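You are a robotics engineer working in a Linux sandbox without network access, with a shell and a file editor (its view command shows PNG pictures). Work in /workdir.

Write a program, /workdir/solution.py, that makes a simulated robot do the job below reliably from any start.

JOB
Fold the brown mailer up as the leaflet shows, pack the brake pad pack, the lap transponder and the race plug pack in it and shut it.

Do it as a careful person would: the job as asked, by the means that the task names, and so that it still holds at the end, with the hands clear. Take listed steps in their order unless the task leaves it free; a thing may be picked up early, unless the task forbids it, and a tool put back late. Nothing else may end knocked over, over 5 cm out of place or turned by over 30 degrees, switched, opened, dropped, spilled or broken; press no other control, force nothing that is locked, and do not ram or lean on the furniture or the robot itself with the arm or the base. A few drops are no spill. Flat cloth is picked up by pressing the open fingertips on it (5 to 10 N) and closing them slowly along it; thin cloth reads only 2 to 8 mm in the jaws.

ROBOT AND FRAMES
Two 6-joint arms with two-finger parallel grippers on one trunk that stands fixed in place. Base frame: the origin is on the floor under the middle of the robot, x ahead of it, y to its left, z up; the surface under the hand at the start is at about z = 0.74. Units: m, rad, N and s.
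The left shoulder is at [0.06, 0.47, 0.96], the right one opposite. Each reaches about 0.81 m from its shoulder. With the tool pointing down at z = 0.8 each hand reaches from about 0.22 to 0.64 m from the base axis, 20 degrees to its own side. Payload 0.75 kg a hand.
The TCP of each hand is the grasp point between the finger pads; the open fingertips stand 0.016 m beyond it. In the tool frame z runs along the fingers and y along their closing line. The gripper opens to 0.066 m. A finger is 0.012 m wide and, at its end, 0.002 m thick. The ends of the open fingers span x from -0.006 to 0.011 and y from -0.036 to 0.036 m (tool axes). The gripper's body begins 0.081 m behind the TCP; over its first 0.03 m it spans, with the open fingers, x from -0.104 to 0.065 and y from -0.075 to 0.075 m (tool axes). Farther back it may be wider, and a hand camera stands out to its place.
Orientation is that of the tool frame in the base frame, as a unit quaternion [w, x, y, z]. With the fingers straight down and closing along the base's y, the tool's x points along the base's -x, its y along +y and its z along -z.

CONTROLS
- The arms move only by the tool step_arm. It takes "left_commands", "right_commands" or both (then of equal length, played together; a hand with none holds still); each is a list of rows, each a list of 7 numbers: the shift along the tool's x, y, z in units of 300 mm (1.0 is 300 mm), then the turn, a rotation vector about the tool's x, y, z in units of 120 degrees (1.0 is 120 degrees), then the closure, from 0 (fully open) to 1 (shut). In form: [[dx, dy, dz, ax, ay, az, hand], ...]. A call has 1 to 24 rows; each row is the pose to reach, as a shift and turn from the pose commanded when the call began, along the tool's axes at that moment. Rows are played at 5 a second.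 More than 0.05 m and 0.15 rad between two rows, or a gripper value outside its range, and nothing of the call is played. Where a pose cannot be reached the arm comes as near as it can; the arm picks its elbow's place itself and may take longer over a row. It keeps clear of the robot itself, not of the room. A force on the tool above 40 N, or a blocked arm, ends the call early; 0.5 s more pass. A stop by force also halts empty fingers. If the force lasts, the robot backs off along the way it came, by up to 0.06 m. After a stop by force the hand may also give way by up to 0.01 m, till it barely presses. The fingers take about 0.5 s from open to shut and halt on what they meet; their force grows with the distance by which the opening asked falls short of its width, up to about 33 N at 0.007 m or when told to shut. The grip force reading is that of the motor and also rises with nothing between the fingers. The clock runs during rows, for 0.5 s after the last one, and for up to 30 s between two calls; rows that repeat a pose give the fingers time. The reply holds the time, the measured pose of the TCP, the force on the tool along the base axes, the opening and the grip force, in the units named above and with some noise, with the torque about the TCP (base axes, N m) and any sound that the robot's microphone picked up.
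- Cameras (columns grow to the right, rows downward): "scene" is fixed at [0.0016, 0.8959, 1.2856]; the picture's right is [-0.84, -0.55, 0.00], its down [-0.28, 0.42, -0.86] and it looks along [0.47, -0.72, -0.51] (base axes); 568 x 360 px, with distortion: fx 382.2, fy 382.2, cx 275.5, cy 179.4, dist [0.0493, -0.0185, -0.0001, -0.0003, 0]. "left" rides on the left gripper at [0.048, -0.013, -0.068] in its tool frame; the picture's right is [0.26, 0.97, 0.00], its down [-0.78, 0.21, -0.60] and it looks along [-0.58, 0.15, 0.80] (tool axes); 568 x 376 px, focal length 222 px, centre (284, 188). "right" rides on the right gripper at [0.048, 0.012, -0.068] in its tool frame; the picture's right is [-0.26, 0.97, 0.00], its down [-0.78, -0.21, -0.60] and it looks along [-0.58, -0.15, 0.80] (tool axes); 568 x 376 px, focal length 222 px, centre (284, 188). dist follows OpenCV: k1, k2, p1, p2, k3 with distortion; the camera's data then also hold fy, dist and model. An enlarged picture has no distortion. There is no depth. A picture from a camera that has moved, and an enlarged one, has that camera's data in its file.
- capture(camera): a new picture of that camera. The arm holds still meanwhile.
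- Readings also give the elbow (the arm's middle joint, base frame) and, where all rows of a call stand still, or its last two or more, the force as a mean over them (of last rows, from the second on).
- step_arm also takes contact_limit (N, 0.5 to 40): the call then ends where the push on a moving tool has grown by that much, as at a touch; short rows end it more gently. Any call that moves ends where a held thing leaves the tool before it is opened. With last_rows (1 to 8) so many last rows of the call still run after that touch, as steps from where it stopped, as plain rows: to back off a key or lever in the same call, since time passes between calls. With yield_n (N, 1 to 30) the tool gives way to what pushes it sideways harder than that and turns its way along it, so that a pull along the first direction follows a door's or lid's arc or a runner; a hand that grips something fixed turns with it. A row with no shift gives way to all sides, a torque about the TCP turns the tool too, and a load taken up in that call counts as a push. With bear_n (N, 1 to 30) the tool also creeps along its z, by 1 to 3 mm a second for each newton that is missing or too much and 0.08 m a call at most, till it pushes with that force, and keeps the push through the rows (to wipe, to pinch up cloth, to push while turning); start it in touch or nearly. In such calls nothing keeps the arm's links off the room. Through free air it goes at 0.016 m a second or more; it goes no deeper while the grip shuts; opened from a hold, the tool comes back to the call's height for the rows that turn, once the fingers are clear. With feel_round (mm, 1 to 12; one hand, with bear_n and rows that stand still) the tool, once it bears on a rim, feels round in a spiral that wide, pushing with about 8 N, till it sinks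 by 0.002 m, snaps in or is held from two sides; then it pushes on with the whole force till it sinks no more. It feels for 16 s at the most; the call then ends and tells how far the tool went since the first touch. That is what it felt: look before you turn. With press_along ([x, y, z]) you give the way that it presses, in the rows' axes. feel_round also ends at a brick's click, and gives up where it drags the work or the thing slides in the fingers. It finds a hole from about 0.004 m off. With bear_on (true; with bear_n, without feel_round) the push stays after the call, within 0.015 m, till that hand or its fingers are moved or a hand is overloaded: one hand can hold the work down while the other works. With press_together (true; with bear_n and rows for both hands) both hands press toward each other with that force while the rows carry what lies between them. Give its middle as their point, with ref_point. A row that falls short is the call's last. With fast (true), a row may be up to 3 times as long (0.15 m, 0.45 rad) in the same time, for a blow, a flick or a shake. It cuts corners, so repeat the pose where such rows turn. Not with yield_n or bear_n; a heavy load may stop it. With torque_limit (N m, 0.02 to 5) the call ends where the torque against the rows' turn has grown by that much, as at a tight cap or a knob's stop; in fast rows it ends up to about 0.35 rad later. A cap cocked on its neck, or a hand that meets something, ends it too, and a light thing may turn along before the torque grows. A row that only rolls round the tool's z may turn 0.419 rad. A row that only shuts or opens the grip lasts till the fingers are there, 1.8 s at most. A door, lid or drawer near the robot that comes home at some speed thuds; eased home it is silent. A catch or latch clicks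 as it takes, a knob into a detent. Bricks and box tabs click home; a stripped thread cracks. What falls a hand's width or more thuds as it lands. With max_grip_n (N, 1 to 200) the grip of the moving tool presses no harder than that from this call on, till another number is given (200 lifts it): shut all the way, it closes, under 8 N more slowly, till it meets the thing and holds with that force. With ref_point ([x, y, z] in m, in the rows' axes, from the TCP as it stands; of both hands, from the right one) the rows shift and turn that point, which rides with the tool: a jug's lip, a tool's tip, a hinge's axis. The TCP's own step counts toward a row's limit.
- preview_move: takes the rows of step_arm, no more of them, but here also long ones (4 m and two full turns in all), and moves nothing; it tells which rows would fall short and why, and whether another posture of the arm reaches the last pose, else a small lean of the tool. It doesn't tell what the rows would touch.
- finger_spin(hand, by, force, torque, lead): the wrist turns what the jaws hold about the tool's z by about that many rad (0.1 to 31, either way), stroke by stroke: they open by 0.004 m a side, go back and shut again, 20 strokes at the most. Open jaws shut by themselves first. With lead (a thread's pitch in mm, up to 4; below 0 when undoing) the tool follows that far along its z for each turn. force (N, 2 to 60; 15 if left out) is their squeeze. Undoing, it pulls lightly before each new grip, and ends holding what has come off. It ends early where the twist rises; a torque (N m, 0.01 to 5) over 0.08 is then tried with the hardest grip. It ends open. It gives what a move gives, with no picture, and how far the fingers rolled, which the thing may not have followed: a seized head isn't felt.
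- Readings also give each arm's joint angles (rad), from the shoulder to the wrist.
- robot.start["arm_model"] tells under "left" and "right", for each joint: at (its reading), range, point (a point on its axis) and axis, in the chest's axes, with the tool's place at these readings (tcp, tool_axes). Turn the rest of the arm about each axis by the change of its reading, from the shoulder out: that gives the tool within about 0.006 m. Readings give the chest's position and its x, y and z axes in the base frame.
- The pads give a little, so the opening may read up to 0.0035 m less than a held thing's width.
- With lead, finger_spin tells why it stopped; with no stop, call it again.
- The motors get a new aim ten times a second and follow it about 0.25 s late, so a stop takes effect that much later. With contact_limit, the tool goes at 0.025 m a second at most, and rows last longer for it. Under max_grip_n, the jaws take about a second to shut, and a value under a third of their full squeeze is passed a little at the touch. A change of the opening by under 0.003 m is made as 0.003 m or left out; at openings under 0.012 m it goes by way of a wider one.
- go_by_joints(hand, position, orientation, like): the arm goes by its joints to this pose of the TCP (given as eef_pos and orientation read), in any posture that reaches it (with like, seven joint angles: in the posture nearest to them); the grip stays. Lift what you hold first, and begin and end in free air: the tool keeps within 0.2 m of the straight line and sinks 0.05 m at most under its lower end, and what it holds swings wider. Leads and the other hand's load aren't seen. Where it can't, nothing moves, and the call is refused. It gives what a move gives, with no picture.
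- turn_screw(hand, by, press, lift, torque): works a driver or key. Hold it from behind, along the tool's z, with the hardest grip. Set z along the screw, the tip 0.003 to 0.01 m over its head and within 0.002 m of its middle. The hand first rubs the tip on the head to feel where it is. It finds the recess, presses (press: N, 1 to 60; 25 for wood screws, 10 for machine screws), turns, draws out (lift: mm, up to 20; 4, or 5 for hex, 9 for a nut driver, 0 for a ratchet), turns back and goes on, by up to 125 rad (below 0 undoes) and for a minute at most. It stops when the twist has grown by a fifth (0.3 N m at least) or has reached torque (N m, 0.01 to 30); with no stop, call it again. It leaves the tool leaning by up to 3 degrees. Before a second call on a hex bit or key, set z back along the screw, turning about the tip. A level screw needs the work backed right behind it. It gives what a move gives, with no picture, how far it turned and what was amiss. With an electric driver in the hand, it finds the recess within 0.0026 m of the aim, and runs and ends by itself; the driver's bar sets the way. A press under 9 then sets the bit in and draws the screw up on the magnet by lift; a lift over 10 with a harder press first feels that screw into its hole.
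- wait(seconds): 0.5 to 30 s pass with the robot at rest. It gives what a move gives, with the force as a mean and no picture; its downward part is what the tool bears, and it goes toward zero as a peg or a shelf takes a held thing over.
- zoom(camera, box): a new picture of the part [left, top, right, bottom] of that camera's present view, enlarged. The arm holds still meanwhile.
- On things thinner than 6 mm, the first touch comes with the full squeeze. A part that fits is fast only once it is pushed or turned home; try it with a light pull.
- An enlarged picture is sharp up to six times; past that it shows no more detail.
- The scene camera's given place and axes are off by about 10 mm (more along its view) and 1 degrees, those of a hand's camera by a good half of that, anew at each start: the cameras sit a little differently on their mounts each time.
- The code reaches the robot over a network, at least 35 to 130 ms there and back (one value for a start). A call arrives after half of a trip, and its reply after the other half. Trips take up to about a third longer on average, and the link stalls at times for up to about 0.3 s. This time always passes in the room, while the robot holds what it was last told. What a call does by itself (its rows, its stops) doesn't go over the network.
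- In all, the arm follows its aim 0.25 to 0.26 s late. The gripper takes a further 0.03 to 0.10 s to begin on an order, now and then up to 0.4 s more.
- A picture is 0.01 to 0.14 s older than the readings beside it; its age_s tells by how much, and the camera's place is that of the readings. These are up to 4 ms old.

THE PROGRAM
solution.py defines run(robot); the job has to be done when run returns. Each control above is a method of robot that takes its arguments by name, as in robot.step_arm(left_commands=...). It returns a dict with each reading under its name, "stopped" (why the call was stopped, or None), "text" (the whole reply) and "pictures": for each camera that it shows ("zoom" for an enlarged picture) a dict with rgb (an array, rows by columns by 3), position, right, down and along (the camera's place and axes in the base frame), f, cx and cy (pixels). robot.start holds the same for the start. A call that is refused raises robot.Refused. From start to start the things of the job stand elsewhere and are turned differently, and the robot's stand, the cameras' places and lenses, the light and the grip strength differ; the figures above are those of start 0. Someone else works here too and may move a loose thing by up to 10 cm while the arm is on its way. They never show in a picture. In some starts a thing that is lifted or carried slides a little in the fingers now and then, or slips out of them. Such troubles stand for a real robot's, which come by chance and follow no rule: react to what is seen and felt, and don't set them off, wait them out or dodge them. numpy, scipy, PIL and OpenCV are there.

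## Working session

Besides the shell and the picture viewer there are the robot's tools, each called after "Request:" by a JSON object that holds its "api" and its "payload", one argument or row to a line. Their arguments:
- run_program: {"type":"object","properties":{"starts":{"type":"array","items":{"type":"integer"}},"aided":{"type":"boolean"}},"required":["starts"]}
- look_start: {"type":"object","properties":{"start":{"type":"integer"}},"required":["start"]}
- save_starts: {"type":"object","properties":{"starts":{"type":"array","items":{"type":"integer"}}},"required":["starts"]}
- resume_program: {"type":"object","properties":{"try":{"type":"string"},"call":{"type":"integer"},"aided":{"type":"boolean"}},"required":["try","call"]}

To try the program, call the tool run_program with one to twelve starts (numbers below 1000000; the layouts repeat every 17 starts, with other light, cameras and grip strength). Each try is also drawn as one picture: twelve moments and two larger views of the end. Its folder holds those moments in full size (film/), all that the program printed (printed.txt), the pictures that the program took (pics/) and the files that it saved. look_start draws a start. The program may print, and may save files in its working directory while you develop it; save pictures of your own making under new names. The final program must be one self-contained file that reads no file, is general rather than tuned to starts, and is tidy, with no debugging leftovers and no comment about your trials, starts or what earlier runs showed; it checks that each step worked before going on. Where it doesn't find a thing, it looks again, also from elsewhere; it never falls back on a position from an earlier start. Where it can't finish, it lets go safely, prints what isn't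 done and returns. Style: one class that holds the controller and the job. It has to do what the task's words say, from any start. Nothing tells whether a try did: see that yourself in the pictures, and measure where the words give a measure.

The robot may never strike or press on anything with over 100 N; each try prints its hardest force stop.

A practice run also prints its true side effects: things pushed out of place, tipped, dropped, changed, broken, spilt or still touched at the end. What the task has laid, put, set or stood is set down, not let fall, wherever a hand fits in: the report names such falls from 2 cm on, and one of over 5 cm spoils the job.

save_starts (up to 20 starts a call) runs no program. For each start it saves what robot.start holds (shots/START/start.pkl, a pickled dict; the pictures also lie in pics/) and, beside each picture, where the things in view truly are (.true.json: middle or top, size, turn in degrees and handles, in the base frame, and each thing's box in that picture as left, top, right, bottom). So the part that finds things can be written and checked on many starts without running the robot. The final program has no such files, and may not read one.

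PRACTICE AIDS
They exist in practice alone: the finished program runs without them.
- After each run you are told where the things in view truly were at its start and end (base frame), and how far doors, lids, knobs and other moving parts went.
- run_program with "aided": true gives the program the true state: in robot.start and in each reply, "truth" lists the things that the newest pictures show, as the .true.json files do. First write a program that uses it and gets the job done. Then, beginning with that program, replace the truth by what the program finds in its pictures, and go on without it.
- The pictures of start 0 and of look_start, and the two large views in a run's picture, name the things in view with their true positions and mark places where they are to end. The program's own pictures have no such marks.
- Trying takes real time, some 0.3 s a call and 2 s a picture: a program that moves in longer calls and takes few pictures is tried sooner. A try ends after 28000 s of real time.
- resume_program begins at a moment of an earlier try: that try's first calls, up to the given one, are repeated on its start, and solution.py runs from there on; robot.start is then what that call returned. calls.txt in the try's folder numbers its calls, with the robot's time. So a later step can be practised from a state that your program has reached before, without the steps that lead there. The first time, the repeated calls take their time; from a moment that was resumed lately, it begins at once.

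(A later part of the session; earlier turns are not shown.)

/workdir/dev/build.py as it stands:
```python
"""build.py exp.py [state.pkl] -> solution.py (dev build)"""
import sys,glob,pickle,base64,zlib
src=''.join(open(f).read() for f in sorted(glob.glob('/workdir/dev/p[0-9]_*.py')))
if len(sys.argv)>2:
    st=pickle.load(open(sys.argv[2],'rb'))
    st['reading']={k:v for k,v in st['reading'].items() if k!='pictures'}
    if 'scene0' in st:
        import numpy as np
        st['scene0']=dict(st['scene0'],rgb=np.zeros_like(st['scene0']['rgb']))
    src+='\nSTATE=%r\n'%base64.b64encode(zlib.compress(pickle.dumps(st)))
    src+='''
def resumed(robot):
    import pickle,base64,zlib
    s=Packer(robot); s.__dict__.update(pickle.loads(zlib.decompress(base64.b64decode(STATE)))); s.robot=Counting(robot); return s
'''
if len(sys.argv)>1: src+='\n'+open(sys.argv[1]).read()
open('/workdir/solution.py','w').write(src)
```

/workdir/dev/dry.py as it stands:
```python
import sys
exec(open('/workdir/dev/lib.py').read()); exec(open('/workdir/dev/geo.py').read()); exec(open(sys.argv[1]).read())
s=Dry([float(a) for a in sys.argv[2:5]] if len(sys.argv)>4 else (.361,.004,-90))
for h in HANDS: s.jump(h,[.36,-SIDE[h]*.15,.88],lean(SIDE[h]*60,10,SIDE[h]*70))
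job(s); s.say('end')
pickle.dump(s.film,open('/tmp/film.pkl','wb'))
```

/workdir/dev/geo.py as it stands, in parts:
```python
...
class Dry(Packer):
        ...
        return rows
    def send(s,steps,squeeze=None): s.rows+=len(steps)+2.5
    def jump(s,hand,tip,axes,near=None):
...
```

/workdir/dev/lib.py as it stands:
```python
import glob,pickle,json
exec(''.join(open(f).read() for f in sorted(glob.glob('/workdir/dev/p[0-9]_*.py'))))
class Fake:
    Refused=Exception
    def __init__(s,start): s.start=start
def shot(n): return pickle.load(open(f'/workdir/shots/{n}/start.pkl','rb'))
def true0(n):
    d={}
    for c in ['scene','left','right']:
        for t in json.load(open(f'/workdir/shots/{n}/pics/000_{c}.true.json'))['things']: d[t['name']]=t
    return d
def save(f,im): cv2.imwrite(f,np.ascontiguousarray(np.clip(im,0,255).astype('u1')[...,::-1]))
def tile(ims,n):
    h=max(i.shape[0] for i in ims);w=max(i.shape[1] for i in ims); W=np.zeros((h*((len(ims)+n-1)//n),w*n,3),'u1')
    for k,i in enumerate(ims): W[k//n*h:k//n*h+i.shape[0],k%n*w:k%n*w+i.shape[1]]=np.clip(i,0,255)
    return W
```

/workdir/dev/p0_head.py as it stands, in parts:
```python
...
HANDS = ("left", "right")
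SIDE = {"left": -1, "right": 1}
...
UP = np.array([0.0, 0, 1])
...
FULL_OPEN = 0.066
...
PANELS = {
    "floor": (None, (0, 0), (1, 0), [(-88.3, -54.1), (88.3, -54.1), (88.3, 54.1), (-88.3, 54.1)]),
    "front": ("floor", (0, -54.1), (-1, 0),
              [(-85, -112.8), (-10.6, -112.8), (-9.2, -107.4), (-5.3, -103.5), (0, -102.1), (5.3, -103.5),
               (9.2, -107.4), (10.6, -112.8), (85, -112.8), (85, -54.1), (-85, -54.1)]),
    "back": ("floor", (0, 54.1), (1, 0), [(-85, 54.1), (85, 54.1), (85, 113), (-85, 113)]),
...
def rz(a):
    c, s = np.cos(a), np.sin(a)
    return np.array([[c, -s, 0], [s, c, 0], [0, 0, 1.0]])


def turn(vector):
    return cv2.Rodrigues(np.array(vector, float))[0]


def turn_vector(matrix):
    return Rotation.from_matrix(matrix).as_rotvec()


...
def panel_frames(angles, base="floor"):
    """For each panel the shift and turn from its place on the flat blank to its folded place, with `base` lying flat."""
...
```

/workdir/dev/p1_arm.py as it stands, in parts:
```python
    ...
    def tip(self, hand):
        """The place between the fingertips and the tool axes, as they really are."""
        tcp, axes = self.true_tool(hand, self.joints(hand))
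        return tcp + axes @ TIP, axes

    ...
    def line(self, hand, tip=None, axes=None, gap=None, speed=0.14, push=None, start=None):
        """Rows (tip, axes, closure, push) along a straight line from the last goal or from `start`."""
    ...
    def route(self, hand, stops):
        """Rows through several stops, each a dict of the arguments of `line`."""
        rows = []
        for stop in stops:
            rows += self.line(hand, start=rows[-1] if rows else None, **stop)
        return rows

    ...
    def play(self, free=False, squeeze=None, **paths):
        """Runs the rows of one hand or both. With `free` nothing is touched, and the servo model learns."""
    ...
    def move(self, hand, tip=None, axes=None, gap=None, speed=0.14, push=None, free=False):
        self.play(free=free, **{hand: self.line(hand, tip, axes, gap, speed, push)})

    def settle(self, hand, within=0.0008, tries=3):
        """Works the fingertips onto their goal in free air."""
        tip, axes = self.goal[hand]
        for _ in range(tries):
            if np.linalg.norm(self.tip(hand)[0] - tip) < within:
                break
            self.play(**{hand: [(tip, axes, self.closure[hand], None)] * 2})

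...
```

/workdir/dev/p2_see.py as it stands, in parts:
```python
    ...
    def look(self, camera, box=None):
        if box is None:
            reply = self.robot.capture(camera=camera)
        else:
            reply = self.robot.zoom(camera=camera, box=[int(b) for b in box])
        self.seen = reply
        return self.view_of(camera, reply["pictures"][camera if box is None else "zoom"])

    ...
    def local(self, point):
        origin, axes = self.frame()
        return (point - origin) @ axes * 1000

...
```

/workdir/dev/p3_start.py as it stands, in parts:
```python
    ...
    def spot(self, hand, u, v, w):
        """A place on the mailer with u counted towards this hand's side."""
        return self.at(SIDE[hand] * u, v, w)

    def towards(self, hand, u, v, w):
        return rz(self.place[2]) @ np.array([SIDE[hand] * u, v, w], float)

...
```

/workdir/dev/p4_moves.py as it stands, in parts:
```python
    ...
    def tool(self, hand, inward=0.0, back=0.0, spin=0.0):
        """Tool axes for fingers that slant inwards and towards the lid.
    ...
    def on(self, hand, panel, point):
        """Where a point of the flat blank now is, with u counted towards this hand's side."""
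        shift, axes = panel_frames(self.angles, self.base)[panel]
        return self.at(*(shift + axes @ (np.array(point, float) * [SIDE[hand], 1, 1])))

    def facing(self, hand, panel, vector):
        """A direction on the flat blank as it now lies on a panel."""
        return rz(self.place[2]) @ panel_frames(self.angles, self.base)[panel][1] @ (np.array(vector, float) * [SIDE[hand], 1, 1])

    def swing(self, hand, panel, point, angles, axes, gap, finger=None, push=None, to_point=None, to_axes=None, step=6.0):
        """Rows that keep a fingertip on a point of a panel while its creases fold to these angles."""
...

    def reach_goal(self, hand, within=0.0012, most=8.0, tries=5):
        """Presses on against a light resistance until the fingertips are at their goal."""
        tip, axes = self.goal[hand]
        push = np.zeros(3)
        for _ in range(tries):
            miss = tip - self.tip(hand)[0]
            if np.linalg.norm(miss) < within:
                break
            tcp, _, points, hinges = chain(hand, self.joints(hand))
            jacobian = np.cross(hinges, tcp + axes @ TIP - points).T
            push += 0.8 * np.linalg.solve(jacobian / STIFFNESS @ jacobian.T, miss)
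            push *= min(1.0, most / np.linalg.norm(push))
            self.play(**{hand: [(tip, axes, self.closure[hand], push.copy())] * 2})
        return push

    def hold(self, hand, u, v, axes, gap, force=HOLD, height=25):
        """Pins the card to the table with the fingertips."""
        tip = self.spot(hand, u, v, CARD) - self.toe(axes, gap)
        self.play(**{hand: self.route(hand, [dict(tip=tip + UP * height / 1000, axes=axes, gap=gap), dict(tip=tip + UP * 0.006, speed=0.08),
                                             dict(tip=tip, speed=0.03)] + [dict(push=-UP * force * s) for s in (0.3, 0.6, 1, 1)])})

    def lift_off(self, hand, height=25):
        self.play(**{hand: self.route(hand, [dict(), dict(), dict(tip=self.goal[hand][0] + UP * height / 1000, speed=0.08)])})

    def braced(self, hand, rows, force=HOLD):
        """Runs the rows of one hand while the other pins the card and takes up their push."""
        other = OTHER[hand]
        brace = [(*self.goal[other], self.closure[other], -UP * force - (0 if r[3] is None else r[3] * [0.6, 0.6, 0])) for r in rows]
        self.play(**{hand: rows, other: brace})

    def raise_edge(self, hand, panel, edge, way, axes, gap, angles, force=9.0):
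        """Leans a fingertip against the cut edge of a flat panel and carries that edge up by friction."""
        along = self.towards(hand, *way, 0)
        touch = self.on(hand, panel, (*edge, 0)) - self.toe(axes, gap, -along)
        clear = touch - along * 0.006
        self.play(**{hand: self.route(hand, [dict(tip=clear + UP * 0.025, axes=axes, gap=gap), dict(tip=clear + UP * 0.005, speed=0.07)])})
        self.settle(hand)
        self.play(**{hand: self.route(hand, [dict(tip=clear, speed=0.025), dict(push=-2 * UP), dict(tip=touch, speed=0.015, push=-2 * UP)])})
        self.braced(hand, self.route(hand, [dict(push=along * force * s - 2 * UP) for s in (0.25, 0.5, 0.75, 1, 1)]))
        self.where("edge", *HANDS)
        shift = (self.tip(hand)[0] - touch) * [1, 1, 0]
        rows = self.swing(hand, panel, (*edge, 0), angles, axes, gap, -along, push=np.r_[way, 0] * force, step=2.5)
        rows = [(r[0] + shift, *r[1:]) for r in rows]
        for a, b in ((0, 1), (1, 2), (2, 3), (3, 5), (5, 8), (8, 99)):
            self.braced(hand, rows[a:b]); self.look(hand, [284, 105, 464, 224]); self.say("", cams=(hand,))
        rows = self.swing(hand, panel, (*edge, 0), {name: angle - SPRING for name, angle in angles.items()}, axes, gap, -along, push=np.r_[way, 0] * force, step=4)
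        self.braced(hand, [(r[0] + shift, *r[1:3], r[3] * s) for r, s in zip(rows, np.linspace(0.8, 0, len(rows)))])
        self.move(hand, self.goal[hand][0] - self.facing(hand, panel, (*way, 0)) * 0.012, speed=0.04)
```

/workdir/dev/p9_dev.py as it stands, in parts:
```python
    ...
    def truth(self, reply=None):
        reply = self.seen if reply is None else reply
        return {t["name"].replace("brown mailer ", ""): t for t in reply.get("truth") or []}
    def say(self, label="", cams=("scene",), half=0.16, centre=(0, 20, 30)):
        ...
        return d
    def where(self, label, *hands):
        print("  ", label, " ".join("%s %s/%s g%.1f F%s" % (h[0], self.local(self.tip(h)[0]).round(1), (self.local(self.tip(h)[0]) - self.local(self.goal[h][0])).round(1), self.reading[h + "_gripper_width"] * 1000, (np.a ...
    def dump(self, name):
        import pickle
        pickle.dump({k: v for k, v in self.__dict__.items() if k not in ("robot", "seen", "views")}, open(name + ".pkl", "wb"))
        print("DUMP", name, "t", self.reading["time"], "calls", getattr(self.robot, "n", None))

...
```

```bash
cd /workdir && python3 - <<'E'
s=open('dev/p4_moves.py').read()
i=s.index('    def raise_edge')
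s=s[:i]+'''    def raise_edge(self, hand, panel, edge, way, axes, gap, crease, angle, rest, force=11.0):
        """Leans a fingertip against the cut edge of a flat panel and carries that edge up by friction."""
        along = self.towards(hand, *way, 0)
        touch = self.on(hand, panel, (*edge, 0)) - self.toe(axes, gap, -along)
        clear = touch - along * 0.008
        self.play(**{hand: self.route(hand, [dict(tip=clear + UP * 0.025, axes=axes, gap=gap), dict(tip=clear + UP * 0.005, speed=0.07)])})
        self.settle(hand)
        self.play(**{hand: self.route(hand, [dict(tip=clear, speed=0.025), dict(push=-2 * UP), dict(tip=touch, speed=0.015, push=-2 * UP)])})
        self.braced(hand, self.route(hand, [dict(push=along * force * s - 2 * UP) for s in (0.25, 0.5, 0.75, 1, 1)]))
        self.where("edge", *HANDS)
        shift, rows = (self.tip(hand)[0] - touch) * [1, 1, 0], []
        for to, step in ((0.6, 0.3), (2, 0.7), (5, 1.5), (angle, 2.5)):
            rows += self.swing(hand, panel, (*edge, 0), {crease: to}, axes, gap, -along, push=np.r_[way, 0] * force, step=step)
        self.braced(hand, [(r[0] + shift, *r[1:]) for r in rows])
        self.say("raised", cams=(hand,))
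        rows = self.swing(hand, panel, (*edge, 0), {crease: rest}, axes, gap, -along, push=np.r_[way, 0] * force, step=4)
        self.braced(hand, [(r[0] + shift, *r[1:3], r[3] * s) for r, s in zip(rows, np.linspace(0.8, 0, len(rows)))])
        self.move(hand, self.goal[hand][0] - self.facing(hand, panel, (*way, 0)) * 0.012, speed=0.04)
'''
open('dev/p4_moves.py','w').write(s)
E
cat > dev/e6.py <<'E'
def job(s):
    L,R='left','right'
    A=s.tool(R,0,15,0)
    s.play(left=s.line(L,s.spot(L,10,85,60),s.tool(L,28,0,0),gap=.04),right=s.line(R,s.spot(R,10,-88,60),A,gap=.066))
    s.hold(L,0,85,s.tool(L,28,0,0),.04)
    s.base='back'
    s.raise_edge(R,'front',(0,-103.7),(0,1),A,.066,'back',34,10)
    s.say('floor up',cams=(R,))
    B=s.tool(R,0,36,0); f=s.towards(R,0,-1,0); gap=.04; U=22
    toe=s.toe(B,gap,f)
    s.play(right=s.route(R,[dict(tip=s.spot(R,0,-128,25)-s.toe(A,.066,f),speed=.08),dict(tip=s.spot(R,U,-120,8)-toe,axes=B,gap=gap),dict(tip=s.spot(R,U,-118,2)-toe,speed=.05),dict(tip=s.spot(R,U,-104,1.5)-toe,speed=.04)]))
    s.say('under',cams=(R,))
    s.lift_off(L,35); s.base='floor'; s.angles['front']=9
    s.hold(L,14,8,s.tool(L,38,0,0),.05)
    s.say('held',cams=(R,))
    def to(a):
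        rows=[]
        for b in np.linspace(s.angles['front'],a,int(abs(a-s.angles['front'])/4)+2)[1:]:
            s.angles['front']=b; d=np.radians(max(b,47))
            rows.append((s.on(R,'front',(U,-112.8,0))+s.towards(R,0,np.cos(d),-np.sin(d))*.012-toe,B,1-gap/FULL_OPEN,s.facing(R,'front',(0,2,4))))
        s.braced(R,rows); s.say('to %d'%a,cams=(R,))
    for a in (30,60,20,90,50,105,65,120,70): to(a)
def run(robot):
    s=resumed(robot); job(s); s.dump('a')
E
python3 dev/dry.py dev/e6.py .39 0 -90; python3 dev/build.py dev/e6.py runs/015_start5/moved.pkl
```

```text
raised         t= 15 hands -6; r f front -1; l f back 0
floor up       t= 18 r f front -1; l f back 0; hands 8
under          t= 20 r rail PLATFORM -31; r f front -2; r wrist PLATFORM -0; l f back 0; r f+c PLATFORM 0; r house PLATFORM 5
held           t= 24 r rail PLATFORM -17; r f front -1; l f back 0; r wrist PLATFORM 7
to 30          t= 26 r rail PLATFORM -17; r f front -0; r wrist PLATFORM 8
to 60          t= 28 r rail PLATFORM -9; r f front 0
to 20          t= 30 r rail PLATFORM -15; r f front -4
to 90          t= 34 r rail PLATFORM -13; r f front -2; hands 1; l rail left front ear 6; l rail front 7
to 50          t= 37 r f front -3; r rail PLATFORM 2; hands 3
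to 105         t= 40 hands -10; l f front -7; r f front 1; r rail PLATFORM 4; l rail left front ear 8; l rail front 8
to 65          t= 43 hands -8; r f front -5; l rail left front ear 10; l rail front 11; r rail PLATFORM 12
to 120         t= 46 hands -14; l f front -10; r f front 1; l cam front 7; l cam left front ear 7; l rail left front ear 12
to 70          t= 50 hands -12; r f front -4; l rail left front ear 9; l rail front 10
end            t= 50 
```

```bash
cd /workdir && python3 - <<'E'
s=open('dev/e6.py').read()
s=s.replace("B=s.tool(R,0,36,0); f=s.towards(R,0,-1,0); gap=.04; U=22","B=s.tool(R,0,25,0); f=s.towards(R,0,-1,0); gap=.066; U=24")
s=s.replace("s.spot(R,0,-128,25)","s.spot(R,0,-116,25)").replace("s.spot(R,U,-120,8)","s.spot(R,U,-116,8)").replace("s.spot(R,U,-118,2)","s.spot(R,U,-114,2)").replace("s.spot(R,U,-104,1.5)","s.spot(R,U,-106.5,1.5)")
s=s.replace("s.hold(L,14,8,s.tool(L,38,0,0),.05)","s.hold(L,22,16,s.tool(L,42,0,0),.04)")
s=s.replace("max(b,47)","max(b,58)").replace("(0,2,4)","(0,5*max(1-b/50,0),4)")
open('dev/e6.py','w').write(s)
E
python3 dev/dry.py dev/e6.py .39 0 -90; python3 dev/build.py dev/e6.py runs/015_start5/moved.pkl
```

```text
raised         t= 15 hands -6; r f front -1; l f back 0
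floor up       t= 18 r f front -1; l f back 0; hands 8
under          t= 19 r rail PLATFORM -2; l f back 0
held           t= 23 r f front -2; l f back 0; r rail PLATFORM 7
to 30          t= 25 r f front -1; r rail PLATFORM 8
to 60          t= 27 r f front 0; hands 1
to 20          t= 30 r f front -4; hands 3; r rail PLATFORM 10
to 90          t= 34 hands -11; r f front 1; l rail left front ear 3; l rail front 11; r rail PLATFORM 12
to 50          t= 37 hands -11; r f front -4
to 105         t= 40 hands -11; r f front 1; l f front 2; l f left front ear 2; l rail left front ear 4
to 65          t= 43 hands -11; r f front -4
to 120         t= 46 hands -11; l f front -8; l f left front ear -1; r f front 1; l rail left front ear 9
to 70          t= 49 hands -11; r f front -4; l rail left front ear 11
end            t= 49 
```

```bash
cd /workdir && sed -i 's/,-116,/,-113.5,/g; s/U,-114,2/U,-113,2/; s/s.tool(L,42,0,0)/s.tool(L,38,0,0)/; s/s.hold(L,22,16/s.hold(L,28,16/' dev/e6.py && python3 dev/build.py dev/e6.py runs/015_start5/moved.pkl
```

```text
(no output)
```

Request:
{"api": "resume_program", "payload": {
  "try": "015_start5",
  "call": 30,
  "aided": true
}}

```text
start 5: the program ran to its end; ended at 87 s after 34 calls; force stops 0; side effects: post box is still touched; post box front is still touched; picture: runs/028_start5/film.png
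truly, at the start (base frame, m): brown mailer middle [0.361, 0.004, 0.741], turned -90.0 degrees; brake pad pack middle [0.498, 0.306, 0.748], turned 74.0 degrees; brown mailer inside top [0.365, 0.004, 0.743], turned -90.0 degrees; lap transponder middle [0.56, -0.348, 0.749], turned 84.0 degrees; race plug pack middle [0.412, -0.36, 0.751], turned 53.0 degrees; brown mailer left outer wall middle [0.362, 0.122, 0.741], turned to -0.0 degrees (shut 90.0, open 0.0); brown mailer left front ear middle [0.28, 0.113, 0.741], turned to -0.0 degrees (shut 90.0, open 0.0); brown mailer front wall middle [0.278, 0.005, 0.741], turned to 0.0 degrees (shut 90.0, open 0.0); brown mailer left wall top middle [0.363, 0.155, 0.741], turned to 0.0 degrees (shut 90.0, open 0.0); brown mailer left back ear middle [0.444, 0.112, 0.741], turned to 0.0 degrees (shut 90.0, open 0.0); brown mailer back wall middle [0.445, 0.003, 0.741], turned to -0.0 degrees (shut 90.0, open 0.0); brown mailer left inner wall middle [0.363, 0.187, 0.741], turned to 0.0 degrees (shut 90.0, open 0.0); brown mailer right outer wall middle [0.361, -0.114, 0.741], turned to -0.0 degrees (shut 90.0, open 0.0); brown mailer right front ear middle [0.279, -0.104, 0.741], turned to -0.0 degrees (shut 90.0, open 0.0); brown mailer left lid wing middle [0.528, 0.101, 0.741], turned to 0.0 degrees (shut 90.0, open 0.0); brown mailer lid middle [0.527, 0.003, 0.741], turned to -0.0 degrees (shut 90.0, open 0.0)
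truly, at the end (base frame, m): brown mailer middle [0.39, 0.003, 0.741], turned -89.0 degrees; brake pad pack middle [0.498, 0.306, 0.748], turned 74.0 degrees; brown mailer inside top [0.394, 0.003, 0.743], turned -89.0 degrees; lap transponder middle [0.56, -0.348, 0.749], turned 84.0 degrees; race plug pack middle [0.412, -0.36, 0.751], turned 53.0 degrees; brown mailer front wall middle [0.331, 0.002, 0.77], turned to 80.7 degrees (shut 90.0, open 0.0); brown mailer back wall middle [0.473, 0.005, 0.746], turned to 9.0 degrees (shut 90.0, open 0.0); brown mailer left outer wall middle [0.387, 0.121, 0.742], turned to 0.6 degrees (shut 90.0, open 0.0); brown mailer right front ear middle [0.333, -0.107, 0.769], turned to 0.0 degrees (shut 90.0, open 0.0); brown mailer left back ear middle [0.469, 0.114, 0.746], turned to 0.0 degrees (shut 90.0, open 0.0); brown mailer left front ear middle [0.329, 0.111, 0.769], turned to 0.0 degrees (shut 90.0, open 0.0); brown mailer right outer wall middle [0.392, -0.115, 0.742], turned to 0.6 degrees (shut 90.0, open 0.0); brown mailer left wall top middle [0.386, 0.154, 0.742], turned to -0.0 degrees (shut 90.0, open 0.0); brown mailer lid middle [0.554, 0.007, 0.759], turned to 0.1 degrees (shut 90.0, open 0.0); brown mailer right wall top middle [0.393, -0.148, 0.742], turned to 0.0 degrees (shut 90.0, open 0.0); brown mailer right back ear middle [0.474, -0.104, 0.746], turned to 0.0 degrees (shut 90.0, open 0.0)
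truly, parts that move: brown mailer left outer wall turns from 90 (shut) to 0 (open) degrees: -0 at the start, -0 to 3 on the way, 0.6 at the end; brown mailer left front ear turns from 90 (shut) to 0 (open) degrees: -0 at the start, -0 to -0 on the way, 0 at the end; brown mailer front wall turns from 90 (shut) to 0 (open) degrees: 0 at the start, 0 to 116.4 on the way, 80.7 at the end; brown mailer left wall top turns from 90 (shut) to 0 (open) degrees: 0 at the start, 0 to 0 on the way, -0 at the end; brown mailer left back ear turns from 90 (shut) to 0 (open) degrees: 0 at the start, 0 to 0 on the way, 0 at the end; brown mailer back wall turns from 90 (shut) to 0 (open) degrees: -0 at the start, -0 to 30.2 on the way, 9 at the end; brown mailer left inner wall turns from 90 (shut) to 0 (open) degrees: 0 at the start, 0 to 0 on the way, -0 at the end; brown mailer right outer wall turns from 90 (shut) to 0 (open) degrees: -0 at the start, -0 to 2.9 on the way, 0.6 at the end
   edge l [ 7.4 85.8  4.2]/[ 3.   0.8 -1. ] g39.4 F[ 7. 13. 19.] r [ -0.7 -71.    8.1]/[-0.7  0.8 -0.4] g66.0 F[  2. -11.   2.]
[raised t=50] BW=30.2 FW=6.0 LOW=3.0 ROW=2.9 | M [ 2.  5. 29.] 0.3 t30 | l [ 7.5 86.1  4.1]/[ 3.   1.1 -1. ] r [ -0.9 -46.6  92.5]/[-0.2 -1.7 -4.5]
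[floor up t=53] BW=9.1 FW=1.2 LOW=2.0 ROW=2.0 | M [ 2. -2. 10.] 0.3 t9 | l [ 7.4 86.   4.1]/[ 2.9  1.  -1. ] r [ -1.  -80.7  35.6]/[-0.3  0.  -2.4]
[under t=55] BW=9.1 FW=1.2 LOW=2.0 ROW=2.0 | M [ 2. -2. 10.] 0.3 t9 | l [ 7.4 85.9  4.1]/[ 3.   0.9 -1. ] r [ 21.7 -76.7  16.6]/[-2.3 -0.1  1.2]
[held t=60] BW=9.1 FW=10.8 LOW=0.7 ROW=0.7 | M [ 2. -3.  1.] 0.3 t0 | l [-20.8  19.9   5.5]/[ 3.2  3.9 -0.4] r [ 22.3 -77.   15. ]/[-1.7 -0.4 -0.5]
[to 30 t=61] BW=9.0 FW=27.6 | M [ 2. -3.  2.] 0.3 t0 | l [-21.1  19.5   5.4]/[ 3.   3.5 -0.4] r [ 22.3 -71.5  31. ]/[-1.7 -2.2 -2.3]
[to 60 t=64] BW=9.0 FW=58.0 | M [ 2. -3.  1.] 0.3 t0 | l [-21.2  19.6   5.4]/[ 2.9  3.6 -0.5] r [ 22.2 -51.5  53.3]/[-1.8 -2.7 -1.8]
[to 20 t=67] BW=9.0 FW=33.8 | M [ 2. -3.  1.] 0.3 t0 | l [-21.1  19.5   5.4]/[ 2.9  3.5 -0.5] r [ 24.7 -63.9  29.5]/[0.7 9.5 5.5]
[to 90 t=71] BW=9.0 FW=89.7 | M [ 2. -3.  1.] 0.3 t0 | l [-21.2  19.6   5.4]/[ 2.9  3.6 -0.5] r [ 25.6 -25.8  61.5]/[ 1.6 -0.2 -0.6]
[to 50 t=74] BW=9.0 FW=60.0 | M [ 2. -3.  1.] 0.3 t0 | l [-21.1  19.5   5.4]/[ 2.9  3.5 -0.5] r [ 26.2 -48.7  52.8]/[2.2 7.9 3.6]
[to 105 t=77] BW=9.0 FW=106.7 | M [ 2. -3.  1.] 0.3 t0 | l [-21.2  19.6   5.4]/[ 2.9  3.6 -0.5] r [ 25.1 -11.3  61.1]/[1.1 2.1 0.3]
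[to 65 t=80] BW=9.0 FW=75.4 | M [ 2. -3.  1.] 0.3 t0 | l [-21.1  19.5   5.4]/[ 2.9  3.5 -0.5] r [ 26.1 -37.4  60.3]/[2.1 7.8 3.2]
[to 120 t=84] BW=9.0 FW=116.4 | M [ 2. -3.  1.] 0.3 t0 | l [-21.2  19.6   5.3]/[ 2.8  3.6 -0.6] r [23.7 -3.6 57.6]/[-0.3 -1.6  1.1]
[to 70 t=87] BW=9.0 FW=80.7 | M [ 2. -3.  1.] 0.3 t0 | l [-21.1  19.5   5.4]/[ 2.9  3.5 -0.5] r [ 27.8 -32.8  59.7]/[3.8 8.6 1. ]
DUMP a t 87.0 calls 34
```

```bash
cd /workdir && cat > dev/e7.py <<'E'
def job(s):
    L,R='left','right'
    B=s.tool(R,0,25,0); f=s.towards(R,0,-1,0); gap=.066; U=24; toe=s.toe(B,gap,f)
    def to(a,F,wait=0):
        rows=[]
        for b in np.linspace(s.angles['front'],a,int(abs(a-s.angles['front'])/5)+2)[1:]:
            s.angles['front']=b; d=np.radians(max(b,58))
            rows.append((s.on(R,'front',(U,-112.8,0))+s.towards(R,0,np.cos(d),-np.sin(d))*.012-toe,B,1-gap/FULL_OPEN,s.facing(R,'front',(0,0,F))))
        s.braced(R,rows)
        if wait: s.robot.wait(seconds=wait)
        s.look(R); print(a,F,wait,'FW',s.truth()['front wall']['now'],(s.local(s.tip(R)[0])-s.local(s.goal[R][0])).round(1),s.truth().get('brown mailer',{}).get('tilt'))
    to(50,0); to(50.1,0,15)
    s.lift_off(L,15); s.hold(L,40,34,s.tool(L,36,0,0),.02,height=15)
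    to(116,4.5,6); to(55,0); to(116,4.5); to(55,0); to(125,4.5); to(60,0); to(135,4.5); to(65,0); to(145,4.5); to(70,0); to(70.1,0,15)
def run(robot):
    s=resumed(robot); job(s); s.dump('a')
E
python3 dev/build.py dev/e7.py runs/028_start5/a.pkl
```

```text
(no output)
```

Request:
{"api": "resume_program", "payload": {
  "try": "028_start5",
  "call": 64,
  "aided": true
}}

```text
start 5: the program ran to its end; ended at 168 s after 31 calls; force stops 0; side effects: post box is still touched; picture: runs/029_start5/film.png
truly, at the start (base frame, m): brown mailer middle [0.361, 0.004, 0.741], turned -90.0 degrees; brake pad pack middle [0.498, 0.306, 0.748], turned 74.0 degrees; brown mailer inside top [0.365, 0.004, 0.743], turned -90.0 degrees; lap transponder middle [0.56, -0.348, 0.749], turned 84.0 degrees; race plug pack middle [0.412, -0.36, 0.751], turned 53.0 degrees; brown mailer left outer wall middle [0.362, 0.122, 0.741], turned to -0.0 degrees (shut 90.0, open 0.0); brown mailer left front ear middle [0.28, 0.113, 0.741], turned to -0.0 degrees (shut 90.0, open 0.0); brown mailer front wall middle [0.278, 0.005, 0.741], turned to 0.0 degrees (shut 90.0, open 0.0); brown mailer left wall top middle [0.363, 0.155, 0.741], turned to 0.0 degrees (shut 90.0, open 0.0); brown mailer left back ear middle [0.444, 0.112, 0.741], turned to 0.0 degrees (shut 90.0, open 0.0); brown mailer back wall middle [0.445, 0.003, 0.741], turned to -0.0 degrees (shut 90.0, open 0.0); brown mailer left inner wall middle [0.363, 0.187, 0.741], turned to 0.0 degrees (shut 90.0, open 0.0); brown mailer right outer wall middle [0.361, -0.114, 0.741], turned to -0.0 degrees (shut 90.0, open 0.0); brown mailer right front ear middle [0.279, -0.104, 0.741], turned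 to -0.0 degrees (shut 90.0, open 0.0); brown mailer left lid wing middle [0.528, 0.101, 0.741], turned to 0.0 degrees (shut 90.0, open 0.0); brown mailer lid middle [0.527, 0.003, 0.741], turned to -0.0 degrees (shut 90.0, open 0.0)
truly, at the end (base frame, m): brown mailer middle [0.391, 0.002, 0.741], turned -89.0 degrees; brake pad pack middle [0.498, 0.306, 0.748], turned 74.0 degrees; brown mailer inside top [0.395, 0.002, 0.743], turned -89.0 degrees; lap transponder middle [0.56, -0.348, 0.749], turned 84.0 degrees; race plug pack middle [0.412, -0.36, 0.751], turned 53.0 degrees; brown mailer front wall middle [0.331, 0.0, 0.77], turned to 78.5 degrees (shut 90.0, open 0.0); brown mailer back wall middle [0.474, 0.004, 0.746], turned to 9.1 degrees (shut 90.0, open 0.0); brown mailer left back ear middle [0.47, 0.113, 0.746], turned to 0.0 degrees (shut 90.0, open 0.0); brown mailer left outer wall middle [0.388, 0.12, 0.742], turned to 0.1 degrees (shut 90.0, open 0.0); brown mailer right front ear middle [0.333, -0.108, 0.769], turned to -2.2 degrees (shut 90.0, open 0.0); brown mailer left wall top middle [0.387, 0.153, 0.742], turned to -0.0 degrees (shut 90.0, open 0.0); brown mailer left front ear middle [0.327, 0.109, 0.769], turned to -2.2 degrees (shut 90.0, open 0.0); brown mailer right outer wall middle [0.394, -0.116, 0.742], turned to 0.1 degrees (shut 90.0, open 0.0); brown mailer lid middle [0.555, 0.006, 0.759], turned to 0.1 degrees (shut 90.0, open 0.0); brown mailer left lid wing middle [0.553, 0.105, 0.759], turned to 0.0 degrees (shut 90.0, open 0.0); brown mailer left inner wall middle [0.386, 0.185, 0.742], turned to -0.0 degrees (shut 90.0, open 0.0)
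truly, parts that move: brown mailer left outer wall turns from 90 (shut) to 0 (open) degrees: -0 at the start, -0 to 3 on the way, 0.1 at the end; brown mailer left front ear turns from 90 (shut) to 0 (open) degrees: -0 at the start, -13.2 to -0 on the way, -2.2 at the end; brown mailer front wall turns from 90 (shut) to 0 (open) degrees: 0 at the start, 0 to 141.9 on the way, 78.5 at the end; brown mailer left wall top turns from 90 (shut) to 0 (open) degrees: 0 at the start, 0 to 0 on the way, -0 at the end; brown mailer left back ear turns from 90 (shut) to 0 (open) degrees: 0 at the start, 0 to 0 on the way, 0 at the end; brown mailer back wall turns from 90 (shut) to 0 (open) degrees: -0 at the start, -0 to 30.2 on the way, 9.1 at the end; brown mailer left inner wall turns from 90 (shut) to 0 (open) degrees: 0 at the start, 0 to 0 on the way, -0 at the end; brown mailer right outer wall turns from 90 (shut) to 0 (open) degrees: -0 at the start, -0 to 2.9 on the way, 0.1 at the end
50 0 0 FW 61.1 [-1.5  1.   1.8] 0
50.1 0 15 FW 61.1 [-1.5  0.2  0.5] 0
116 4.5 6 FW 117.7 [2.7 2.6 0.1] 0
55 0 0 FW 68.7 [-0.8  0.3 -0.7] 0
116 4.5 0 FW 118.5 [2.7 4.4 1.1] 0
55 0 0 FW 69.1 [ 0.4 -0.9 -1.7] 0
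125 4.5 0 FW 127.4 [2.5 4.8 0.6] 0
60 0 0 FW 71.3 [ 0.4 -0.5 -1.3] 0
135 4.5 0 FW 134.9 [3.2 4.  1.7] 0
65 0 0 FW 74.6 [-0.2 -0.7 -1.9] 0
145 4.5 0 FW 141.9 [2.6 2.7 3.3] 0
70 0 0 FW 78.5 [ 0.9 -0.2 -1.9] 0
70.1 0 15 FW 78.5 [ 0.8 -0.4 -1.9] 0
DUMP a t 152.0 calls 31
```

```bash
cd /workdir && python3 - <<'E'
s=open('dev/e7.py').read()
i=s.index("    to(50,0); to(50.1"); j=s.index("def run")
s=s[:i]+'''    to(40,0); to(90,4); to(40,0); to(90,4,20); to(40,0); to(116,4.5); to(45,0); to(116,4.5,3); to(45,0); to(116,4.5,10); to(45,0); to(116,4.5,30); to(45,0); to(116,4.5,30); to(45,0); to(45.1,0,30)
'''+s[j:]
open('dev/e7.py','w').write(s)
E
python3 dev/build.py dev/e7.py runs/028_start5/a.pkl
```

```text
(no output)
```

Request:
{"api": "resume_program", "payload": {
  "try": "028_start5",
  "call": 64,
  "aided": true
}}

```text
start 5: the program ran to its end; ended at 265 s after 38 calls; force stops 0; side effects: post box is still touched; picture: runs/030_start5/film.png
truly, at the start (base frame, m): brown mailer middle [0.361, 0.004, 0.741], turned -90.0 degrees; brake pad pack middle [0.498, 0.306, 0.748], turned 74.0 degrees; brown mailer inside top [0.365, 0.004, 0.743], turned -90.0 degrees; lap transponder middle [0.56, -0.348, 0.749], turned 84.0 degrees; race plug pack middle [0.412, -0.36, 0.751], turned 53.0 degrees; brown mailer left outer wall middle [0.362, 0.122, 0.741], turned to -0.0 degrees (shut 90.0, open 0.0); brown mailer left front ear middle [0.28, 0.113, 0.741], turned to -0.0 degrees (shut 90.0, open 0.0); brown mailer front wall middle [0.278, 0.005, 0.741], turned to 0.0 degrees (shut 90.0, open 0.0); brown mailer left wall top middle [0.363, 0.155, 0.741], turned to 0.0 degrees (shut 90.0, open 0.0); brown mailer left back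 ear middle [0.444, 0.112, 0.741], turned to 0.0 degrees (shut 90.0, open 0.0); brown mailer back wall middle [0.445, 0.003, 0.741], turned to -0.0 degrees (shut 90.0, open 0.0); brown mailer left inner wall middle [0.363, 0.187, 0.741], turned to 0.0 degrees (shut 90.0, open 0.0); brown mailer right outer wall middle [0.361, -0.114, 0.741], turned to -0.0 degrees (shut 90.0, open 0.0); brown mailer right front ear middle [0.279, -0.104, 0.741], turned to -0.0 degrees (shut 90.0, open 0.0); brown mailer left lid wing middle [0.528, 0.101, 0.741], turned to 0.0 degrees (shut 90.0, open 0.0); brown mailer lid middle [0.527, 0.003, 0.741], turned to -0.0 degrees (shut 90.0, open 0.0)
truly, at the end (base frame, m): brown mailer middle [0.39, 0.003, 0.741], turned -88.0 degrees; brake pad pack middle [0.498, 0.306, 0.748], turned 74.0 degrees; brown mailer inside top [0.394, 0.004, 0.743], turned -88.0 degrees; lap transponder middle [0.56, -0.348, 0.749], turned 84.0 degrees; race plug pack middle [0.412, -0.36, 0.751], turned 53.0 degrees; brown mailer front wall middle [0.325, 0.002, 0.769], turned to 68.7 degrees (shut 90.0, open 0.0); brown mailer back wall middle [0.473, 0.006, 0.746], turned to 9.0 degrees (shut 90.0, open 0.0); brown mailer left outer wall middle [0.387, 0.121, 0.742], turned to 0.6 degrees (shut 90.0, open 0.0); brown mailer left back ear middle [0.469, 0.114, 0.746], turned to 0.0 degrees (shut 90.0, open 0.0); brown mailer left front ear middle [0.323, 0.11, 0.768], turned to 0.0 degrees (shut 90.0, open 0.0); brown mailer left wall top middle [0.386, 0.154, 0.742], turned to -0.0 degrees (shut 90.0, open 0.0); brown mailer right outer wall middle [0.393, -0.114, 0.742], turned to 0.6 degrees (shut 90.0, open 0.0); brown mailer lid middle [0.554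, 0.008, 0.759], turned to 0.0 degrees (shut 90.0, open 0.0); brown mailer right back ear middle [0.474, -0.103, 0.746], turned to 0.0 degrees (shut 90.0, open 0.0); brown mailer left inner wall middle [0.385, 0.187, 0.742], turned to -0.0 degrees (shut 90.0, open 0.0); brown mailer right wall top middle [0.394, -0.147, 0.742], turned to -0.0 degrees (shut 90.0, open 0.0)
truly, parts that move: brown mailer left outer wall turns from 90 (shut) to 0 (open) degrees: -0 at the start, -0 to 0.6 on the way, 0.6 at the end; brown mailer left front ear turns from 90 (shut) to 0 (open) degrees: -0 at the start, -0 to -0 on the way, 0 at the end; brown mailer front wall turns from 90 (shut) to 0 (open) degrees: 0 at the start, 0 to 116.7 on the way, 68.7 at the end; brown mailer left wall top turns from 90 (shut) to 0 (open) degrees: 0 at the start, 0 to 0 on the way, -0 at the end; brown mailer left back ear turns from 90 (shut) to 0 (open) degrees: 0 at the start, 0 to 0 on the way, 0 at the end; brown mailer back wall turns from 90 (shut) to 0 (open) degrees: -0 at the start, -0 to 9 on the way, 9 at the end; brown mailer left inner wall turns from 90 (shut) to 0 (open) degrees: 0 at the start, 0 to 0 on the way, -0 at the end; brown mailer right outer wall turns from 90 (shut) to 0 (open) degrees: -0 at the start, -0 to 0.6 on the way, 0.6 at the end
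40 0 0 FW 61.1 [-0.3 -0.   0.9] 0
90 4 0 FW 94.8 [ 3.   4.2 -0. ] 0
40 0 0 FW 61.1 [ 0.  -0.5  1. ] 0
90 4 20 FW 94.7 [2.9 3.9 0.4] 0
40 0 0 FW 61.1 [-0.7 -0.2  0.3] 0
116 4.5 0 FW 116.3 [2.4 1.5 0.9] 0
45 0 0 FW 63.5 [-1.3  0.3  1. ] 0
116 4.5 3 FW 116.5 [0.8 1.7 0.7] 0
45 0 0 FW 67.5 [-1.1 -1.3  1.5] 0
116 4.5 10 FW 116.6 [1.8 2.1 1.5] 0
45 0 0 FW 68.6 [-1.1 -1.  -0.3] 0
116 4.5 30 FW 116.7 [1.5 2.1 1. ] 0
45 0 0 FW 68.7 [ 0.6 -0.4 -0.7] 0
116 4.5 30 FW 116.6 [2.  2.1 0.7] 0
45 0 0 FW 68.7 [-1.   0.5  1.7] 0
45.1 0 30 FW 68.7 [-1.   0.4  1.6] 0
DUMP a t 234.6 calls 38
```

```bash
cd /workdir
python3 - <<'E'
s=open('dev/p4_moves.py').read()
s=s.replace('''    def reach_goal(''','''    def against(self, hand, panel, point, axes, gap=0.0, finger=None):
        """The fingertips' place when a finger, or the shut pair, lies against a panel's outer face with its tip at `point`."""
        side = 0.0 if finger is None else np.sign(axes[:, 1] @ finger)
        s = np.linspace(0, 1, 80)[:, None]
        flanks = np.vstack([(1 - s) * [x0, sign * y0, 0] + s * [x1, sign * y1, -51] for x0, x1 in ((-5.5, -22), (4.5, 19))
                            for y0, y1 in ((0, 5), (2, 26)) for sign in ((side,) if side else (-1, 1))])
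        flat = np.array([SIDE[hand] * point[0], point[1], 0]) + flanks @ axes.T @ rz(self.place[2]) @ panel_frames(self.angles, self.base)[panel][1]
        outline = cv2.convexHull(np.array(PANELS[panel][3], np.float32))
        over = [cv2.pointPolygonTest(outline, (p[0], p[1]), False) >= 0 for p in flat]
        return self.on(hand, panel, (*point, -flat[over, 2].max())) - axes[:, 1] * side * gap / 2

    def sweep(self, hand, panel, crease, stops, gap=0.0, finger=None, step=5.0):
        """Rows that push a panel round a crease. Each stop is an angle, the tip's point, the tool axes and a force."""
        rows = []
        for (a0, p0, r0, f0), (a1, p1, r1, f1) in zip(stops, stops[1:]):
            count = int(np.ceil(max(abs(a1 - a0) / step, np.linalg.norm(turn_vector(r0.T @ r1)) / 0.11, 1)))
            for s in np.arange(1, count + 1) / count:
                self.angles[crease] = a0 + s * (a1 - a0)
                axes = r0 @ turn(s * turn_vector(r0.T @ r1))
                rows.append((self.against(hand, panel, np.add(p0, s * np.subtract(p1, p0)), axes, gap, finger), axes,
                             1 - gap / FULL_OPEN, self.facing(hand, panel, (0, 0, f0 + s * (f1 - f0)))))
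                self.trace(rows[-1])
        return rows

    def reach_goal(''')
open('dev/p4_moves.py','w').write(s)
s=open('dev/p9_dev.py').read()
s=s.replace('''    def where(''','''    def trace(self, row): pass
    def wait(self, t): self.reading = self.robot.wait(seconds=t)
    def fix(self, d):
        m = d.get("brown mailer")
        if m and m["tilt"] < 2: self.place = np.r_[np.array(m["centre"][:2]) - [.001, -.0005], np.radians(m["yaw"] + .7)]
        for n, t in d.items():
            k = n.replace(" wall", "").replace("lid wing", "wing").replace(" flap", "")
            if "now" in t and k in self.angles: self.angles[k] = t["now"]
    def where(''')
open('dev/p9_dev.py','w').write(s)
s=open('dev/geo.py').read()
s=s.replace('''    def send(''','''    def trace(s,r): s.track.append((r[0],dict(s.angles)))
    def wait(s,t): s.rows+=t*5
    def fix(s,d): pass
    def send(''')
open('dev/geo.py','w').write(s)
E
cat > dev/e6.py <<'E'
L,R='left','right'
def front(s):
    A=s.tool(R,0,15,0)
    s.play(left=s.line(L,s.spot(L,15,85,60),s.tool(L,28,0,0),gap=.04),right=s.line(R,s.spot(R,15,-88,60),A,gap=.066))
    s.hold(L,0,85,s.tool(L,28,0,0),.04)
    s.base='back'
    s.raise_edge(R,'front',(0,-103.7),(0,1),A,.066,'back',34,10)
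    s.say('floor up',cams=(R,))
    B=s.tool(R,0,25,0); f=s.towards(R,0,-1,0); gap=.066; U=24
    toe=s.toe(B,gap,f)
    s.play(right=s.route(R,[dict(tip=s.spot(R,0,-113.5,25)-s.toe(A,.066,f),speed=.08),dict(tip=s.spot(R,U,-113.5,8)-toe,axes=B,gap=gap),dict(tip=s.spot(R,U,-113,2)-toe,speed=.05),dict(tip=s.spot(R,U,-106.5,1.5)-toe,speed=.04)]))
    s.lift_off(L,35); s.base='floor'; s.angles['front']=9
    s.hold(L,28,16,s.tool(L,38,0,0),.04)
    s.say('held',cams=(R,))
    rows=s.sweep(R,'front','front',[(9,(U,-104.5),B,4),(30,(U,-102),B,4),(70,(U,-100),B,3)],gap,f,4)
    s.braced(R,rows); s.wait(3); s.say('70',cams=(R,))
    s.braced(R,s.sweep(R,'front','front',[(70,(U,-100),B,2),(25,(U,-102),B,0)],gap,f,7))
    s.lift_off(L,15); s.hold(L,42,36,s.tool(L,34,0,0),.02,height=15)
    s.fix(s.say('reheld',cams=(R,)))
    C=s.tool(R,8,10,0)
    s.braced(R,s.sweep(R,'front','front',[(25,(U,-102),B,0),(70,(U,-100),B,2.5),(110,(U+6,-100),B,3.5),(147,(U+10,-100),C,4.5)],gap,f)); s.wait(6)
    s.say('147',cams=(R,))
    s.braced(R,s.sweep(R,'front','front',[(147,(U+10,-100),C,4),(110,(U+6,-100),B,1.5),(75,(U,-100),B,0)],gap,f,7))
    s.angles['front']=88
    s.fix(s.say('front',cams=(R,)))
    s.play(right=s.line(R,s.goal[R][0]+UP*.05))
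def back(s):
    s.lift_off(L,80); W=s.tool(L,55,0,0); P=(113,177)
    s.play(left=s.line(L,s.spot(L,150,177,70),W,gap=0),right=s.line(R,s.spot(R,20,-5,90),s.tool(R,28,0,0),gap=.024))
    s.hold(R,-10,-5,s.tool(R,28,0,0),.024)
    s.fix(s.say('hold',cams=(L,)))
    low=s.spot(L,120,177,2)-s.toe(W,0)
    s.play(left=s.route(L,[dict(tip=low+s.towards(L,.015,0,.005)),dict(tip=low,speed=.04)]))
    s.say('under',cams=(L,))
    s.braced(L,s.sweep(L,'left wing','back',[(9,(119,177),W,0),(20,(114,177),W,1),(45,P,W,1),(72,P,W,1)],step=4)); s.wait(3)
    s.say('72',cams=(L,'scene'))
    s.braced(L,s.sweep(L,'left wing','back',[(72,P,W,1),(28,P,W,0)],step=6))
    s.lift_off(R,75); H=s.tool(R,15,0,90)
    s.move(R,s.spot(R,180,0,70),s.tool(R,25,0,0),gap=.06)
    s.hold(R,190,0,s.tool(R,25,0,0),.06)
    s.fix(s.say('reheld',cams=(L,)))
    X=s.tool(L,45,0,0); Y=s.tool(L,15,0,0)
    s.braced(L,s.sweep(L,'left wing','back',[(28,P,W,0),(80,P,W,1),(115,(105,177),X,1.5),(144,(88,165),Y,2)],step=4)); s.wait(6)
    s.say('146',cams=(L,'scene'))
    s.braced(L,s.sweep(L,'left wing','back',[(144,(88,165),Y,2),(115,(105,177),X,1),(76,P,W,0)],step=6))
    s.angles['back']=88
    s.fix(s.say('back',cams=(L,'scene')))
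def job(s):
    front(s); s.dump('front'); back(s); s.dump('back')
def run(robot):
    s=resumed(robot); job(s)
E
python3 dev/dry.py dev/e6.py .39 0 -90; python3 dev/build.py dev/e6.py runs/015_start5/moved.pkl
```

```text
raised         t= 15 hands -1; r f front -1; l f back 0
floor up       t= 18 r f front -1; l f back 0; hands 8
held           t= 23 r f front -2; l f back 0; r rail PLATFORM 0
70             t= 30 hands -7; r f front -1; r rail PLATFORM 8; l rail left front ear 12
reheld         t= 35 hands -3; r f front -0
147            t= 47 hands -14; r f front -0
front          t= 49 hands -14; r f front 1
hold           t= 57 hands 2
under          t= 58 l f left wing -5; l cam TABLE 2; l limit 10
72             t= 65 l f left wing -1; l cam TABLE 0; r rail lid 6; l limit 9
reheld         t= 74 l f left wing -1; r f right inner 0; r rail lid 11
146            t= 86 l f left wing -3; r f right inner 0; r house right wing 1
back           t= 89 l f left wing -3; r f right inner 0; r house right wing 1
end            t= 89 
```

```bash
cd /workdir && python3 - <<'E'
s=open('dev/e6.py').read()
i=s.index("def back(s)"); j=s.index("def job")
s=s[:i]+'''def back(s):
    s.lift_off(L,80); W=s.tool(L,45,0,90); P=(113,177); f=s.towards(L,1,0,0); gap=.066
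    s.play(left=s.line(L,s.spot(L,130,177,70),W,gap=gap),right=s.line(R,s.spot(R,20,-5,90),s.tool(R,28,0,0),gap=.024))
    s.hold(R,-10,-5,s.tool(R,28,0,0),.024)
    s.fix(s.say('hold',cams=(L,)))
    low=s.spot(L,115,177,2)-s.toe(W,gap,f)
    s.play(left=s.route(L,[dict(tip=low+s.towards(L,.02,0,.005)),dict(tip=low,speed=.04)]))
    s.say('under',cams=(L,))
    V=W@rz(.35)
    s.braced(L,s.sweep(L,'left wing','back',[(9,(113,177),W,0),(20,P,W,1),(62,P,V,1)],gap,f,step=4)); s.wait(4)
    s.say('62',cams=(L,'scene'))
    s.braced(L,s.sweep(L,'left wing','back',[(62,P,V,1),(22,P,W,0)],gap,f,step=6))
    s.move(L,s.goal[L][0]+s.towards(L,.07,0,.01))
    s.lift_off(R,75)
    W=s.tool(L,55,0,0); s.angles['back']=21; low=s.against(L,'left wing',P,W); s.angles['back']=30
    s.play(right=s.line(R,s.spot(R,195,15,60),s.tool(R,32,0,0),gap=.06),left=s.line(L,low+s.towards(L,.04,0,0),W,gap=0))
    s.hold(R,198,15,s.tool(R,32,0,0),.06)
    s.move(L,low)
    s.fix(s.say('reheld',cams=(L,)))
    X=s.tool(L,45,0,0); Y=s.tool(L,15,0,0)
    s.braced(L,s.sweep(L,'left wing','back',[(21,P,W,0),(80,P,W,1),(115,(105,177),X,1.5),(144,(88,165),Y,2)],step=4)); s.wait(6)
    s.say('146',cams=(L,'scene'))
    s.braced(L,s.sweep(L,'left wing','back',[(144,(88,165),Y,2),(115,(105,177),X,1),(76,P,W,0)],step=6))
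    s.angles['back']=88
    s.fix(s.say('back',cams=(L,'scene')))
'''+s[j:]
s=s.replace("s.hold(L,42,36,s.tool(L,34,0,0)","s.hold(L,46,36,s.tool(L,35,0,0)")
open('dev/e6.py','w').write(s)
E
python3 dev/dry.py dev/e6.py .39 0 -90 | tail -10; python3 dev/build.py dev/e6.py runs/015_start5/moved.pkl
```

```text
reheld         t= 35 hands -3; r f front -0
147            t= 47 hands -15; r f front -0
front          t= 49 hands -14; r f front 1
hold           t= 58 hands 3
under          t= 60 
62             t= 67 l f left wing -1
reheld         t= 79 l f left wing -1; r f right inner 1; l limit 11; l cam TABLE 12
146            t= 92 l f left wing -3; r f right inner 1
back           t= 95 l f left wing -3; r f right inner 1
end            t= 95 
```

```bash
cd /workdir && sed -i 's/U+10/U+24/g; s/U+6/U+12/g; s/C=s.tool(R,8,10,0)/C=s.tool(R,10,14,0)/' dev/e6.py && python3 dev/dry.py dev/e6.py .39 0 -90 | sed -n 6,7p; python3 dev/build.py dev/e6.py runs/015_start5/moved.pkl
```

```text
147            t= 47 hands -14; r f front -0
front          t= 49 hands -9; r f front 1
```

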